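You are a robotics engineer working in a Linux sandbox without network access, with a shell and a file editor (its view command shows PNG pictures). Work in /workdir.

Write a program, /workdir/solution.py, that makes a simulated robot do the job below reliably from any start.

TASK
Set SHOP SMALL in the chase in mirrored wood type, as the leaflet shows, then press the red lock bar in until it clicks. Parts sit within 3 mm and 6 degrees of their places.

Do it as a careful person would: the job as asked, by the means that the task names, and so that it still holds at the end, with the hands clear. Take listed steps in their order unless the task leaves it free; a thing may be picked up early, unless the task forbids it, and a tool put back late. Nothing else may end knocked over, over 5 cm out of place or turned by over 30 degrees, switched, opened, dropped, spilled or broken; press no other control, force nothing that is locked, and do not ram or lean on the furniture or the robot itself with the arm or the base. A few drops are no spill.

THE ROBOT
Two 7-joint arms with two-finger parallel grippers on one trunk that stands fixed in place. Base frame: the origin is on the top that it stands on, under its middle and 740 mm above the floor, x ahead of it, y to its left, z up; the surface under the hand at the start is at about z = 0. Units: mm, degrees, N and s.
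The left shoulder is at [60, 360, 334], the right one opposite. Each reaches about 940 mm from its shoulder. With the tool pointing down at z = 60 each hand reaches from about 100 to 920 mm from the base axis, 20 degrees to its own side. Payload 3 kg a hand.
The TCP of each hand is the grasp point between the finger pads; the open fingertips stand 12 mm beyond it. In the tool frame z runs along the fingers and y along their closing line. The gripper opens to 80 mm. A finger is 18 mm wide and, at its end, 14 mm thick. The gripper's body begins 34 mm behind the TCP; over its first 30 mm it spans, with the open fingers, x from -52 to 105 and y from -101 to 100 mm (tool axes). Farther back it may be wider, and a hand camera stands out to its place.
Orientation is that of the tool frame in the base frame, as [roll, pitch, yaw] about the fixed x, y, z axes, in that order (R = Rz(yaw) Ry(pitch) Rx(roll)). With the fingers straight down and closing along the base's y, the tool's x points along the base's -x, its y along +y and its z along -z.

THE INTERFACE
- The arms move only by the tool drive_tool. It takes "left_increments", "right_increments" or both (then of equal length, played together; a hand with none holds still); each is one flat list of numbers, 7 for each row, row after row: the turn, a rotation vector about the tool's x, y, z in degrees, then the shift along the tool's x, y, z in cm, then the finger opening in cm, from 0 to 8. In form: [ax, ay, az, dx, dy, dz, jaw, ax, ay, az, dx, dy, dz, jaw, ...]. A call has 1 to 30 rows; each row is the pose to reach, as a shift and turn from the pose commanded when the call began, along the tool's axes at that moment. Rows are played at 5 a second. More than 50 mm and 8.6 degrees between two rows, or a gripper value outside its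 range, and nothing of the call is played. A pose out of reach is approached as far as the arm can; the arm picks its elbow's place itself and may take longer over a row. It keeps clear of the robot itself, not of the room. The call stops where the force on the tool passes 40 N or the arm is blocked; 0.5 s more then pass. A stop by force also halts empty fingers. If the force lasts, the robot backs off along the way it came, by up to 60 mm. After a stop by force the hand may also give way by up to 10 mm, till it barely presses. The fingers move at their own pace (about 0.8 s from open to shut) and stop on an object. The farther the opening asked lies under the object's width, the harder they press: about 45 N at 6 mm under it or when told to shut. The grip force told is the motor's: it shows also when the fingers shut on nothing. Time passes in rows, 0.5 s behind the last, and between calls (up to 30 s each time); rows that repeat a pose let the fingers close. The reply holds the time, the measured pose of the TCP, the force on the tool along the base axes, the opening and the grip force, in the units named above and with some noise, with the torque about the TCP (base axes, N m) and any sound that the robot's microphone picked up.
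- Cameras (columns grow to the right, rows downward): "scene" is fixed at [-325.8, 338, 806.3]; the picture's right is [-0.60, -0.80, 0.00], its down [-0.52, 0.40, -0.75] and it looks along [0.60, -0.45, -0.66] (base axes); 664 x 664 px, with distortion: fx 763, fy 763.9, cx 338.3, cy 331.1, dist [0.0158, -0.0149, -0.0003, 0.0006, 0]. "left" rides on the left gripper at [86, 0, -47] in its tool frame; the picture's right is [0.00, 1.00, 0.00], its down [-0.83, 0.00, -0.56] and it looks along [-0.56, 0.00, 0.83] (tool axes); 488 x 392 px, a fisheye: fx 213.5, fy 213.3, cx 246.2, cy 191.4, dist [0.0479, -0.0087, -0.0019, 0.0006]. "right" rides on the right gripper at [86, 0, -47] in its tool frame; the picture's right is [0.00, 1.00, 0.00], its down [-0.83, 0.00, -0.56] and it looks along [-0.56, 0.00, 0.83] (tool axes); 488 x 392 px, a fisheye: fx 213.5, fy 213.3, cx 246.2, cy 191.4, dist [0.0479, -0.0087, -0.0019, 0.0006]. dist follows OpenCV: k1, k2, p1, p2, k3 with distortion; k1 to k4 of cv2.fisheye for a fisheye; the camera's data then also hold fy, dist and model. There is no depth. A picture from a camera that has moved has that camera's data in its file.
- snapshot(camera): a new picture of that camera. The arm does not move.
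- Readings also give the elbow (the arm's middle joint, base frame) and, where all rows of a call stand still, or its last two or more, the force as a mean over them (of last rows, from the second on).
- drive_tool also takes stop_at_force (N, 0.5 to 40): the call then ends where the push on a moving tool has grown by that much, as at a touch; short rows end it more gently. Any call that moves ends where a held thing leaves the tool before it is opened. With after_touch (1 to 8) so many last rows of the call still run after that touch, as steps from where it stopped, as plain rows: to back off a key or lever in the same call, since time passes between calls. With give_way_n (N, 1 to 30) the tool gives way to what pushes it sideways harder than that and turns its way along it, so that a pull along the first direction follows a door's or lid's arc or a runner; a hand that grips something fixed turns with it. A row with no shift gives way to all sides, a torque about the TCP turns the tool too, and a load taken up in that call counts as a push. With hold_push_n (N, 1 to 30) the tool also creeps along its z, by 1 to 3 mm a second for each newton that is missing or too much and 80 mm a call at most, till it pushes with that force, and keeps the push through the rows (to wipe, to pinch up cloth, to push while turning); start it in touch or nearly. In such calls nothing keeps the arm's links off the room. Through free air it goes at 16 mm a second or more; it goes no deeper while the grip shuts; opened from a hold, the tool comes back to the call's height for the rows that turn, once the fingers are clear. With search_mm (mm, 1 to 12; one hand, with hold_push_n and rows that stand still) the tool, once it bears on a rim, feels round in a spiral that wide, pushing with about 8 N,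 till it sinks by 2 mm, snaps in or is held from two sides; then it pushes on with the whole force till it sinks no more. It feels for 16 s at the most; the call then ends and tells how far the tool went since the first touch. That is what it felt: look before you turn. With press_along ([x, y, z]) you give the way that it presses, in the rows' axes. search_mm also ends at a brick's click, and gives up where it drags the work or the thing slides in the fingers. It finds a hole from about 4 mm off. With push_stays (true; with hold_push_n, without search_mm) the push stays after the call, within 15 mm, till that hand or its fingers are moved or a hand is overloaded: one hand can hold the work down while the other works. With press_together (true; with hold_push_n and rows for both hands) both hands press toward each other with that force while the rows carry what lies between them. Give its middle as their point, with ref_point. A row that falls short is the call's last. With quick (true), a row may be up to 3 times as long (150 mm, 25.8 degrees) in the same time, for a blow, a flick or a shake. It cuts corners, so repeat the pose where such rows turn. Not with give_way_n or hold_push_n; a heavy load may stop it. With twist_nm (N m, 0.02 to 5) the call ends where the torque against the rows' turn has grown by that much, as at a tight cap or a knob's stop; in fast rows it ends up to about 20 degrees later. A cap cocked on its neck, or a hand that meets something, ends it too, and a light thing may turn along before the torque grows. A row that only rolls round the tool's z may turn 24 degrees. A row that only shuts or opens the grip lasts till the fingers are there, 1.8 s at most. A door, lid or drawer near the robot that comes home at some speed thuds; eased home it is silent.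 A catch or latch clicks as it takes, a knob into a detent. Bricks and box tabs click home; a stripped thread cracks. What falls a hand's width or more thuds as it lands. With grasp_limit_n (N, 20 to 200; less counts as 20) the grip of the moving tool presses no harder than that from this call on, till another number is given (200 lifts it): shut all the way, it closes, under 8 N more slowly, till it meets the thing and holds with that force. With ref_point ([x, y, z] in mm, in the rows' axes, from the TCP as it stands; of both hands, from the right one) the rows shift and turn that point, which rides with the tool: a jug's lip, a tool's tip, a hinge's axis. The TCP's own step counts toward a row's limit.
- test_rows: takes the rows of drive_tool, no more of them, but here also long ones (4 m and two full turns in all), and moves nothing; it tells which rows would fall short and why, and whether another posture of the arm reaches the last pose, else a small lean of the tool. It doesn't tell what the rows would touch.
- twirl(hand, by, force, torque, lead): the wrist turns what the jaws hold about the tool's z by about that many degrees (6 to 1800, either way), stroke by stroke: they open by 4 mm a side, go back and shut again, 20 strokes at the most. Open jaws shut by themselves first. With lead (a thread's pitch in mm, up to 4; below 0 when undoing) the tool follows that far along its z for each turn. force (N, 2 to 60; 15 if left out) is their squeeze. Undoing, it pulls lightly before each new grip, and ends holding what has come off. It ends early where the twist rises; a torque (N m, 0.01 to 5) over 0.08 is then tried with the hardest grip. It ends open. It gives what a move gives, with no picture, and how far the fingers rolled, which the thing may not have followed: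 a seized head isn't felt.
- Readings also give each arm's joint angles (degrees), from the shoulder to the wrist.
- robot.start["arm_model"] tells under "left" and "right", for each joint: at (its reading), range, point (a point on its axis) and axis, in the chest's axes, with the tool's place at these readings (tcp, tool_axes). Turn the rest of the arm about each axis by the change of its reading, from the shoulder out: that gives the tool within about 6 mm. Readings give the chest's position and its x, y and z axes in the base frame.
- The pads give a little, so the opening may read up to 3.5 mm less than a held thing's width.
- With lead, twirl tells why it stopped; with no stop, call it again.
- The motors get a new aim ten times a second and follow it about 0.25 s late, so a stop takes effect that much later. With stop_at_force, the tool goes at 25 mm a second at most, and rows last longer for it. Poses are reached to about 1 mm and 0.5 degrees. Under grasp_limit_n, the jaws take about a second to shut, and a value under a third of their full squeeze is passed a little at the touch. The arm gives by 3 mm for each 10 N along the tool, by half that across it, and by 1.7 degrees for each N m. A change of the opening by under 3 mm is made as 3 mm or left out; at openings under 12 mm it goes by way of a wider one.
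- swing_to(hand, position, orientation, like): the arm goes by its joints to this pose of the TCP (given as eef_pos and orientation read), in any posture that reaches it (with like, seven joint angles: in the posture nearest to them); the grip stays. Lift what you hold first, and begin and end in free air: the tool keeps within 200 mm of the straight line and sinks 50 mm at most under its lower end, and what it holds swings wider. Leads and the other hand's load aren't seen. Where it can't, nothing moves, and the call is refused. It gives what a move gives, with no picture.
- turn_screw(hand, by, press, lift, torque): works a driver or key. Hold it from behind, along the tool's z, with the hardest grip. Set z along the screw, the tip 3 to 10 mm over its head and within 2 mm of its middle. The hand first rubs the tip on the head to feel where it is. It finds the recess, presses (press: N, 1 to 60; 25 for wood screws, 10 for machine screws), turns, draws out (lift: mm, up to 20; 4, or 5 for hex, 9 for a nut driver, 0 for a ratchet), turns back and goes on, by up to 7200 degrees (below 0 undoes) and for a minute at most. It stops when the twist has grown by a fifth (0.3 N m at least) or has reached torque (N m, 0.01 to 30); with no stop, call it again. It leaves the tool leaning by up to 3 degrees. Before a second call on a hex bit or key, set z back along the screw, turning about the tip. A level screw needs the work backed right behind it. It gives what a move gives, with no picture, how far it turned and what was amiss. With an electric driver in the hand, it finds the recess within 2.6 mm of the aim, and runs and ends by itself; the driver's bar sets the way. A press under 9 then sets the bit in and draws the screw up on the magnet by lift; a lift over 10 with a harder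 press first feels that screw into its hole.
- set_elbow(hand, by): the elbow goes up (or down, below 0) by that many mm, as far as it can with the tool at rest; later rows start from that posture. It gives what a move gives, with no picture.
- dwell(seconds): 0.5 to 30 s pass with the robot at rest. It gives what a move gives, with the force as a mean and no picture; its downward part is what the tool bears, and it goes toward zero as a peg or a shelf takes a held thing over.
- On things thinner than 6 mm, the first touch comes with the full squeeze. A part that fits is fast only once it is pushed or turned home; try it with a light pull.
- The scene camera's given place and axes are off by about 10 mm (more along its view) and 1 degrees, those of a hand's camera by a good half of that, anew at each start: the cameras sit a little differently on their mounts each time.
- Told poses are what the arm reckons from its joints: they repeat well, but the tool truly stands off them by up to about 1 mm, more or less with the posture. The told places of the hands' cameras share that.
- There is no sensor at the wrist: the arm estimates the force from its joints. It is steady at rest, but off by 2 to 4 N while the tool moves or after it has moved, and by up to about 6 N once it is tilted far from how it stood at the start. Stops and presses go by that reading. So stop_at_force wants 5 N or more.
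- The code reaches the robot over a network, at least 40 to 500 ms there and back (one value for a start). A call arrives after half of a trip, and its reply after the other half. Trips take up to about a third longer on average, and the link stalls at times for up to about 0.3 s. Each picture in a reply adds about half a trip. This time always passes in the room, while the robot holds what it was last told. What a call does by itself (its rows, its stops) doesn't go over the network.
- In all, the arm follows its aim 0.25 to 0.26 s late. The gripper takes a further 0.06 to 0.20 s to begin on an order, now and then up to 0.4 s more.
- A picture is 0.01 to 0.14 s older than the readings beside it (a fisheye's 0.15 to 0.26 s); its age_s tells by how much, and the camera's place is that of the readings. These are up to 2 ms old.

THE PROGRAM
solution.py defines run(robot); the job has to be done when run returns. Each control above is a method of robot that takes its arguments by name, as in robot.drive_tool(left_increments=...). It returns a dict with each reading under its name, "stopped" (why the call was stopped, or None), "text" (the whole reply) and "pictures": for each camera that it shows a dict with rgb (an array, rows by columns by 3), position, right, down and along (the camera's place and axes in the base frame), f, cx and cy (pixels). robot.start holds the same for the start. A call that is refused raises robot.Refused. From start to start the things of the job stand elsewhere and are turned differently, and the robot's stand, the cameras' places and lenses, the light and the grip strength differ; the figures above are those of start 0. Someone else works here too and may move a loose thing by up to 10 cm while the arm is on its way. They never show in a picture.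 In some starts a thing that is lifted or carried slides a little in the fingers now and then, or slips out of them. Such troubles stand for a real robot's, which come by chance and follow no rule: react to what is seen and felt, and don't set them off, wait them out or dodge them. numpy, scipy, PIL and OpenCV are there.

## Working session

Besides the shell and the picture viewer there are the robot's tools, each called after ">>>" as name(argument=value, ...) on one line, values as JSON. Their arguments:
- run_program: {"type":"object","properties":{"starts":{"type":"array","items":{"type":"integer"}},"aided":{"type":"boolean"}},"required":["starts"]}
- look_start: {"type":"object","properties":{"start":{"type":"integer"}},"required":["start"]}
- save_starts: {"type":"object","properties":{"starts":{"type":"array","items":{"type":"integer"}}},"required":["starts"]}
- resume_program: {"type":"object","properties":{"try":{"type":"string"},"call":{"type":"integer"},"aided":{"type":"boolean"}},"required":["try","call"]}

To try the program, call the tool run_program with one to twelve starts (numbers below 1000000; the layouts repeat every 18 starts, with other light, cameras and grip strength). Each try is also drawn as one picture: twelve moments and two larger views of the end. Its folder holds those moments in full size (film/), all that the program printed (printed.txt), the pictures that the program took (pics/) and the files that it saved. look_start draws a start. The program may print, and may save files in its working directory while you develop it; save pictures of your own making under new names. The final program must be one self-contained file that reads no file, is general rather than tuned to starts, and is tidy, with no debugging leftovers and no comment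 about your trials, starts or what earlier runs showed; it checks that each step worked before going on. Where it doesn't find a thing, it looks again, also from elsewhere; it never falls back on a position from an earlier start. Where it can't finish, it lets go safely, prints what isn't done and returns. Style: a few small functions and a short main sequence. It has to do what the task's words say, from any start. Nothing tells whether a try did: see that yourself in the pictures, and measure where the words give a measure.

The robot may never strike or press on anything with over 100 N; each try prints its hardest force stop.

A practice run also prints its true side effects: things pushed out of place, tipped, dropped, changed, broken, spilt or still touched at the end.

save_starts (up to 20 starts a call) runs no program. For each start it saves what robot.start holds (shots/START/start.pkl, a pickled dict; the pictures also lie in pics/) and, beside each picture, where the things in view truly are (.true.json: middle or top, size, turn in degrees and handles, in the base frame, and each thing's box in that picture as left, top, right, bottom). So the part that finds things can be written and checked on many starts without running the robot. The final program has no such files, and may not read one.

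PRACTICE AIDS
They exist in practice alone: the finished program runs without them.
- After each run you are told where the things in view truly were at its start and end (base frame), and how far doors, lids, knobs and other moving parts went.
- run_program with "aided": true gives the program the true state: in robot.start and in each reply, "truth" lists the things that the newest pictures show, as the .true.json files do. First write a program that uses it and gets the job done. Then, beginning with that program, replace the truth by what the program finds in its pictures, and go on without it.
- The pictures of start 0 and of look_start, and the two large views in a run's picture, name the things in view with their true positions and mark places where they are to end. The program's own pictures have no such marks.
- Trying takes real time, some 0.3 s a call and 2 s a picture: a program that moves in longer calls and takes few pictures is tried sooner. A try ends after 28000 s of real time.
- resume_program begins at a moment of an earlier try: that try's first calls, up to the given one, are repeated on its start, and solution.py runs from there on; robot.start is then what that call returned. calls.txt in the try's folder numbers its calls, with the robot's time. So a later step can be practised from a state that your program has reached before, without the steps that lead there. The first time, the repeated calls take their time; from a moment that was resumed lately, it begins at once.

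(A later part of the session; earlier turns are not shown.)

View /tmp/m0.png

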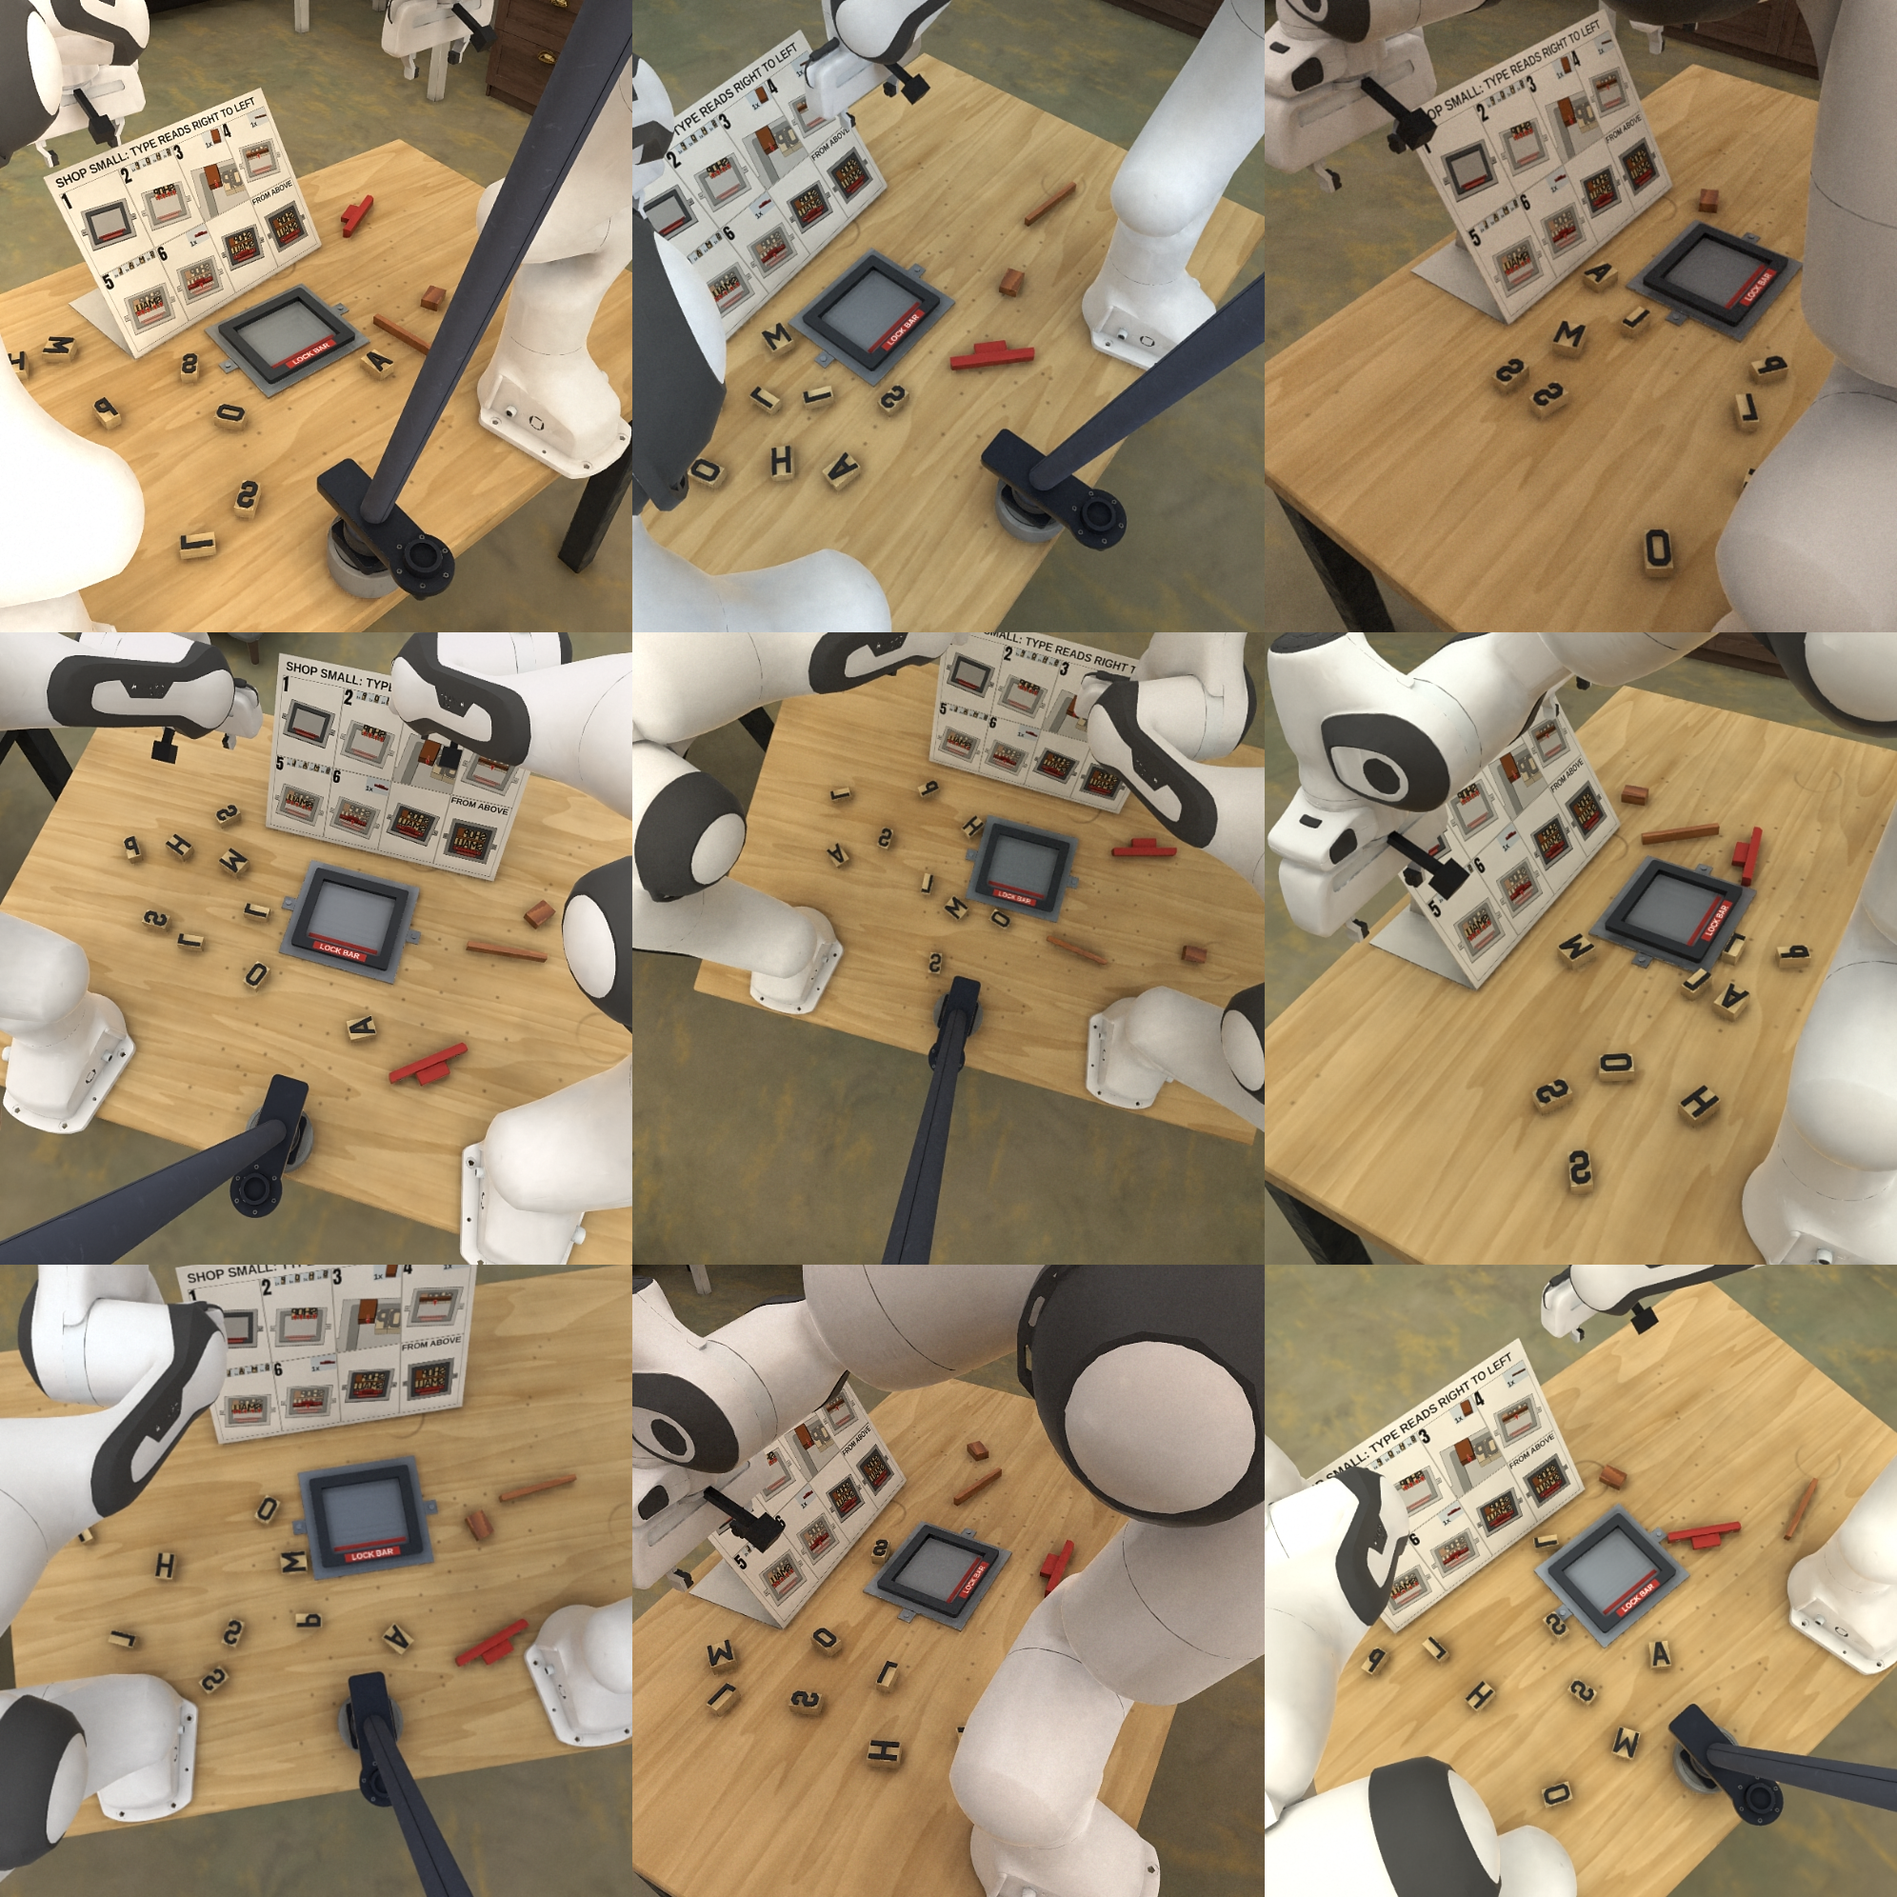

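View /tmp/m1.png

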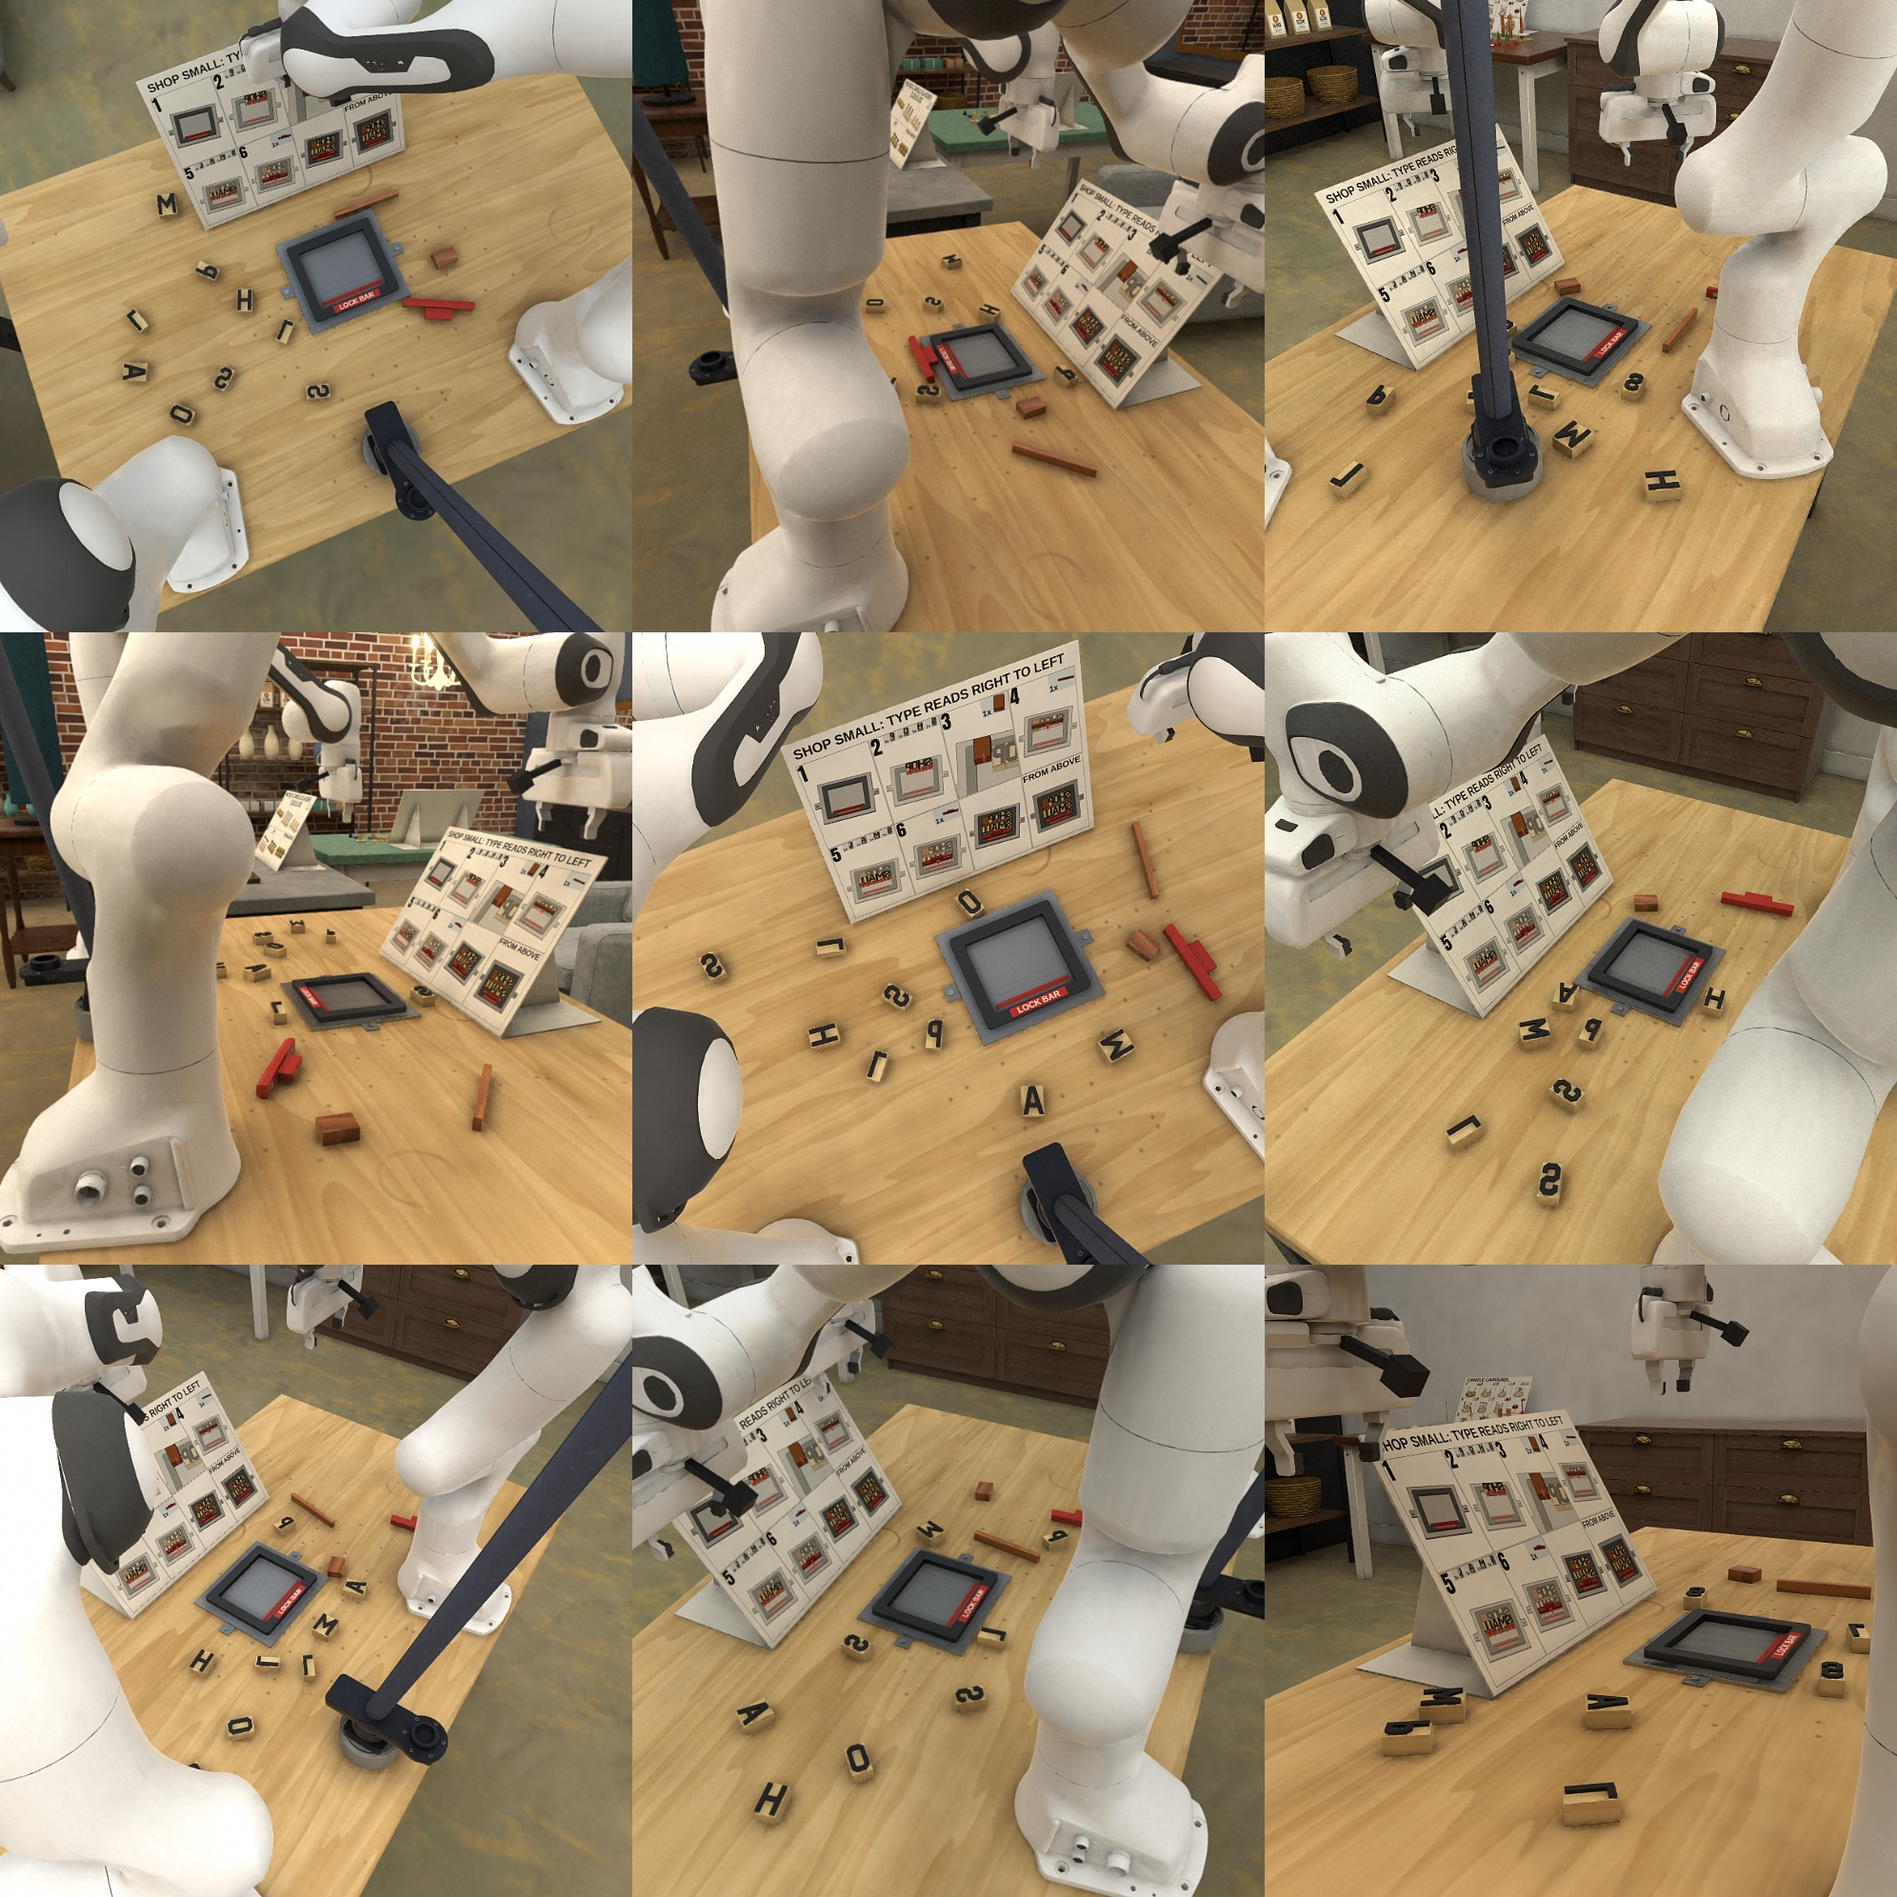

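```bash
mkdir -p /workdir/dev; cd /workdir; cat > dev/base.py <<'EOF'
import numpy as np, cv2, pickle
from scipy.spatial.transform import Rotation as Rot

def down(yaw, pitch=0.0):
    """Fingers down, camera behind; yaw turns about z, pitch leans the fingers forward."""
    return (Rot.from_euler('z', yaw, degrees=True) * Rot.from_euler('y', -pitch, degrees=True)).as_matrix() @ np.diag([-1., 1., -1.])

class Arm:
    def __init__(self, robot, side):
        self.robot, self.side = robot, side
        self.take(robot.start)
        self.jaw = robot.start[side + '_grip_width']
    def take(self, r):
        self.r = r
        self.p = np.array(r[self.side + '_eef_pos'], float)
        self.R = Rot.from_euler('xyz', r[self.side + '_orientation'], degrees=True).as_matrix()
    def go(self, p, R=None, jaw=None, step=40., turn=8., hold=0, **kw):
        R = self.R if R is None else R
        p = np.array(p, float)
        if jaw is not None: self.jaw = jaw
        while True:
            d = self.R.T @ (p - self.p)
            w = Rot.from_matrix(self.R.T @ R).as_rotvec(degrees=True)
            n = int(max(1, np.ceil(np.linalg.norm(d) / step), np.ceil(np.linalg.norm(w) / turn)))
            rows = [[*(w * k / n), *(d * k / n / 10), self.jaw / 10] for k in range(1, min(n, 30) + 1)]
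            rows += [rows[-1]] * min(hold, 30 - len(rows))
            r = self.robot.drive_tool(**{self.side + '_increments': [float(v) for row in rows for v in row]}, **kw)
            self.take(r)
            if n <= 30 or r['stopped']: return r
    def cam_at(self, c, R, **kw):
        return self.go(np.array(c) - R @ np.array([86., 0, -47]), R, **kw)
EOF
cat > dev/e1.py <<'EOF'
def run(robot):
    L, Rr = Arm(robot, 'left'), Arm(robot, 'right')
    shots = []
    def snap(a):
        robot.dwell(seconds=0.5)
        r = robot.snapshot(camera=a.side); shots.append(r['pictures'][a.side]); return r
    r = L.go([450, 200, 330]); print(r['text']); print(list(r.keys()), list(r['pictures']))
    yaw = 9.
    Z = Rot.from_euler('z', yaw, degrees=True).as_matrix()
    c0 = np.array([605, -124, 0.]) + Z @ [-96, 0, 0]
    up = Z @ [0.454, 0, 0.891]; n = Z @ [-0.891, 0, 0.454]; left = Z @ [0, 1, 0]
    R = down(yaw, 29)
    for a, pts in ((L, [(155, 200), (52, 200), (155, 90), (52, 90)]), (Rr, [(-52, 200), (-155, 200), (-52, 90), (-155, 90)])):
        if a is Rr: a.go([380, -300, 300])
        for u, v in pts:
            r = a.cam_at(c0 + left * u + up * v + n * 125, R)
            print(r['stopped'], a.p)
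            r = snap(a)
        print(r['text'])
        if a is L: a.go([350, 250, 300], down(0))
    a = Rr
    a.go([380, -200, 250], down(0))
    for c, p in (([340, -130, 200], -34), ([340, -130, 150], -20), ([250, -130, 130], 0)):
        r = a.cam_at(c, down(yaw, p)); print(r['stopped'], a.p); snap(a)
    a.go([380, -400, 250], down(0))
    for c, y, p in (([540, -453, 150], 0, -20), ([500, -470, 120], 29, 0), ([600, -380, 120], -61, 0)):
        r = a.cam_at(c, down(y, p)); print(r['stopped'], a.p); snap(a)
    pickle.dump(shots, open('shots.pkl', 'wb'))
EOF
cat dev/base.py dev/e1.py > solution.py
```

```text
(no output)
```

>>> run_program(starts=[0], aided=true)

```text
start 0: the program ran to its end; ended at 56 s after 47 calls; force stops 0; side effects: none; picture: runs/003_start0/film.png
truly, at the start (base frame, mm): type letter s middle [154.0, 72.0, 12.0], turned -139.0 degrees; type letter h middle [566.0, 221.0, 12.0], turned -111.0 degrees; type letter o middle [283.0, 16.0, 12.0], turned -52.0 degrees; type letter p middle [397.0, 154.0, 12.0], turned -87.0 degrees; type letter s middle [404.0, 13.0, 12.0], turned 56.0 degrees; type letter m middle [562.0, 155.0, 12.0], turned 139.0 degrees; type letter a middle [236.0, -219.0, 12.0], turned -84.0 degrees; type letter l middle [136.0, 157.0, 12.0], turned 152.0 degrees; type letter l middle [320.0, 227.0, 12.0], turned -82.0 degrees; spacing block middle [300.0, -401.0, 9.0], turned -155.0 degrees; spacing strip middle [256.0, -299.0, 9.0], turned -171.0 degrees; lock bar middle [577.0, -453.0, 10.0], turned 119.0 degrees; type setting leaflet middle [605.0, -124.0, 133.0], turned -81.0 degrees
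truly, at the end (base frame, mm): type letter s middle [154.0, 72.0, 12.0], turned -139.0 degrees; type letter h middle [566.0, 221.0, 12.0], turned -111.0 degrees; type letter o middle [283.0, 16.0, 12.0], turned -52.0 degrees; type letter p middle [397.0, 154.0, 12.0], turned -87.0 degrees; type letter s middle [404.0, 13.0, 12.0], turned 56.0 degrees; type letter m middle [562.0, 155.0, 12.0], turned 139.0 degrees; type letter a middle [236.0, -219.0, 12.0], turned -84.0 degrees; type letter l middle [136.0, 157.0, 12.0], turned 152.0 degrees; spacing block middle [300.0, -401.0, 9.0], turned -155.0 degrees; spacing strip middle [256.0, -299.0, 9.0], turned -171.0 degrees; lock bar middle [577.0, -453.0, 10.0], turned 119.0 degrees; type setting leaflet middle [607.0, -124.0, 133.0], turned -81.0 degrees
t: 2.8
left_eef_pos: [450.2, 199.5, 330.1]
left_orientation: [-180.0, 0.0, -180.0]
left_contact_force: [0.0, 0.3, -1.3]
left_ft_torque: [-0.05, 0.0, -0.05]
left_grip_width: 80.0
left_grip_force: 0.0
left_joint angles: [20.8, -21.6, 1.5, 141.7, 0.6, 60.0, 21.9]
left_elbow: [22.0, 371.9, 658.0]
right_eef_pos: [447.6, -494.2, 347.8]
right_orientation: [-180.0, 0.0, 179.8]
right_contact_force: [0.5, -0.6, -0.8]
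right_ft_torque: [0.13, 0.1, 0.01]
right_grip_width: 80.0
right_grip_force: 0.0
right_joint angles: [-19.0, -24.8, -0.1, 141.7, 0.0, 63.0, -18.9]
right_elbow: [6.0, -341.1, 656.1]
left joints allow a turn about the tool's z of: [280.0, -140.0]
chest position: [0.0, 0.2, 334.2]
chest axes: [[1.0, 0.0, 0.0], [0.0, 1.0, 0.0], [0.0, 0.0, 1.0]]
['stopped', 'text', 't', 'left_eef_pos', 'left_orientation', 'left_contact_force', 'left_ft_torque', 'left_grip_width', 'left_grip_force', 'left_joint angles', 'left_elbow', 'right_eef_pos', 'right_orientation', 'right_contact_force', 'right_ft_torque', 'right_grip_width', 'right_grip_force', 'right_joint angles', 'right_elbow', "left joints allow a turn about the tool's z of", 'chest position', 'chest axes', 'truth', 'pictures'] []
None [562.4  27.4 235.6]
None [578.9 -75.7 234.7]
None [513.4  18.1 137.6]
None [529.6 -83.8 137.9]
taken
None [ 595.1 -177.7  236.1]
None [ 611.  -280.6  234.8]
None [ 545.5 -186.   138.4]
None [ 561.5 -287.4  137. ]
taken
None [ 385.2 -124.1  111.9]
None [ 403.4 -119.4   77.3]
None [ 334.6 -116.9   83. ]
None [ 604.9 -453.4   76.5]
None [ 574.7 -428.1   73.2]
None [ 641.7 -455.9   73. ]
```

```bash
cd /workdir; ls runs/003_start0 runs/003_start0/*/; cat runs/003_start0/calls.txt | head -20; python3 -c "
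import pickle,cv2,numpy as np
S=pickle.load(open('runs/003_start0/shots.pkl','rb'))
ims=[cv2.resize(s['rgb'],None,fx=2,fy=2,interpolation=cv2.INTER_CUBIC)[::-1,::-1] for s in S]
for g,idx in enumerate([(0,1,2,3),(4,5,6,7),(8,9,10,11),(12,13,12,13)]):
    cv2.imwrite(f'/tmp/m{g}.png',np.vstack([np.hstack([ims[idx[0]],ims[idx[1]]]),np.hstack([ims[idx[2]],ims[idx[3]]])])[...,::-1])
"
```

```text
runs/003_start0:
calls.txt
film
film.png
pics
printed.txt
shots.pkl
solution.py

runs/003_start0/film/:
00_0s.png
01_5s.png
02_12s.png
03_18s.png
04_23s.png
05_29s.png
06_35s.png
07_40s.png
08_45s.png
09_50s.png
10_56s.png
11_56s.png

runs/003_start0/pics/:
000_left.json
000_left.png
000_right.json
000_right.png
000_scene.json
000_scene.png
005_left.json
005_left.png
008_left.json
008_left.png
012_left.json
012_left.png
015_left.json
015_left.png
022_right.json
022_right.png
025_right.json
025_right.png
029_right.json
029_right.png
032_right.json
032_right.png
037_right.json
037_right.png
041_right.json
041_right.png
044_right.json
044_right.png
049_right.json
049_right.png
053_right.json
053_right.png
057_right.json
057_right.png
1 2.8 s drive_tool
2 5.4 s drive_tool
3 6.5 s dwell
4 6.6 s snapshot
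5 8.1 s drive_tool
6 9.2 s dwell
7 9.3 s snapshot
8 11.6 s drive_tool
9 12.7 s dwell
10 12.9 s snapshot
11 14.2 s drive_tool
12 15.3 s dwell
13 15.4 s snapshot
14 18.3 s drive_tool
15 20.3 s drive_tool
16 22.3 s drive_tool
17 23.4 s dwell
18 23.6 s snapshot
19 25.0 s drive_tool
20 26.1 s dwell
```

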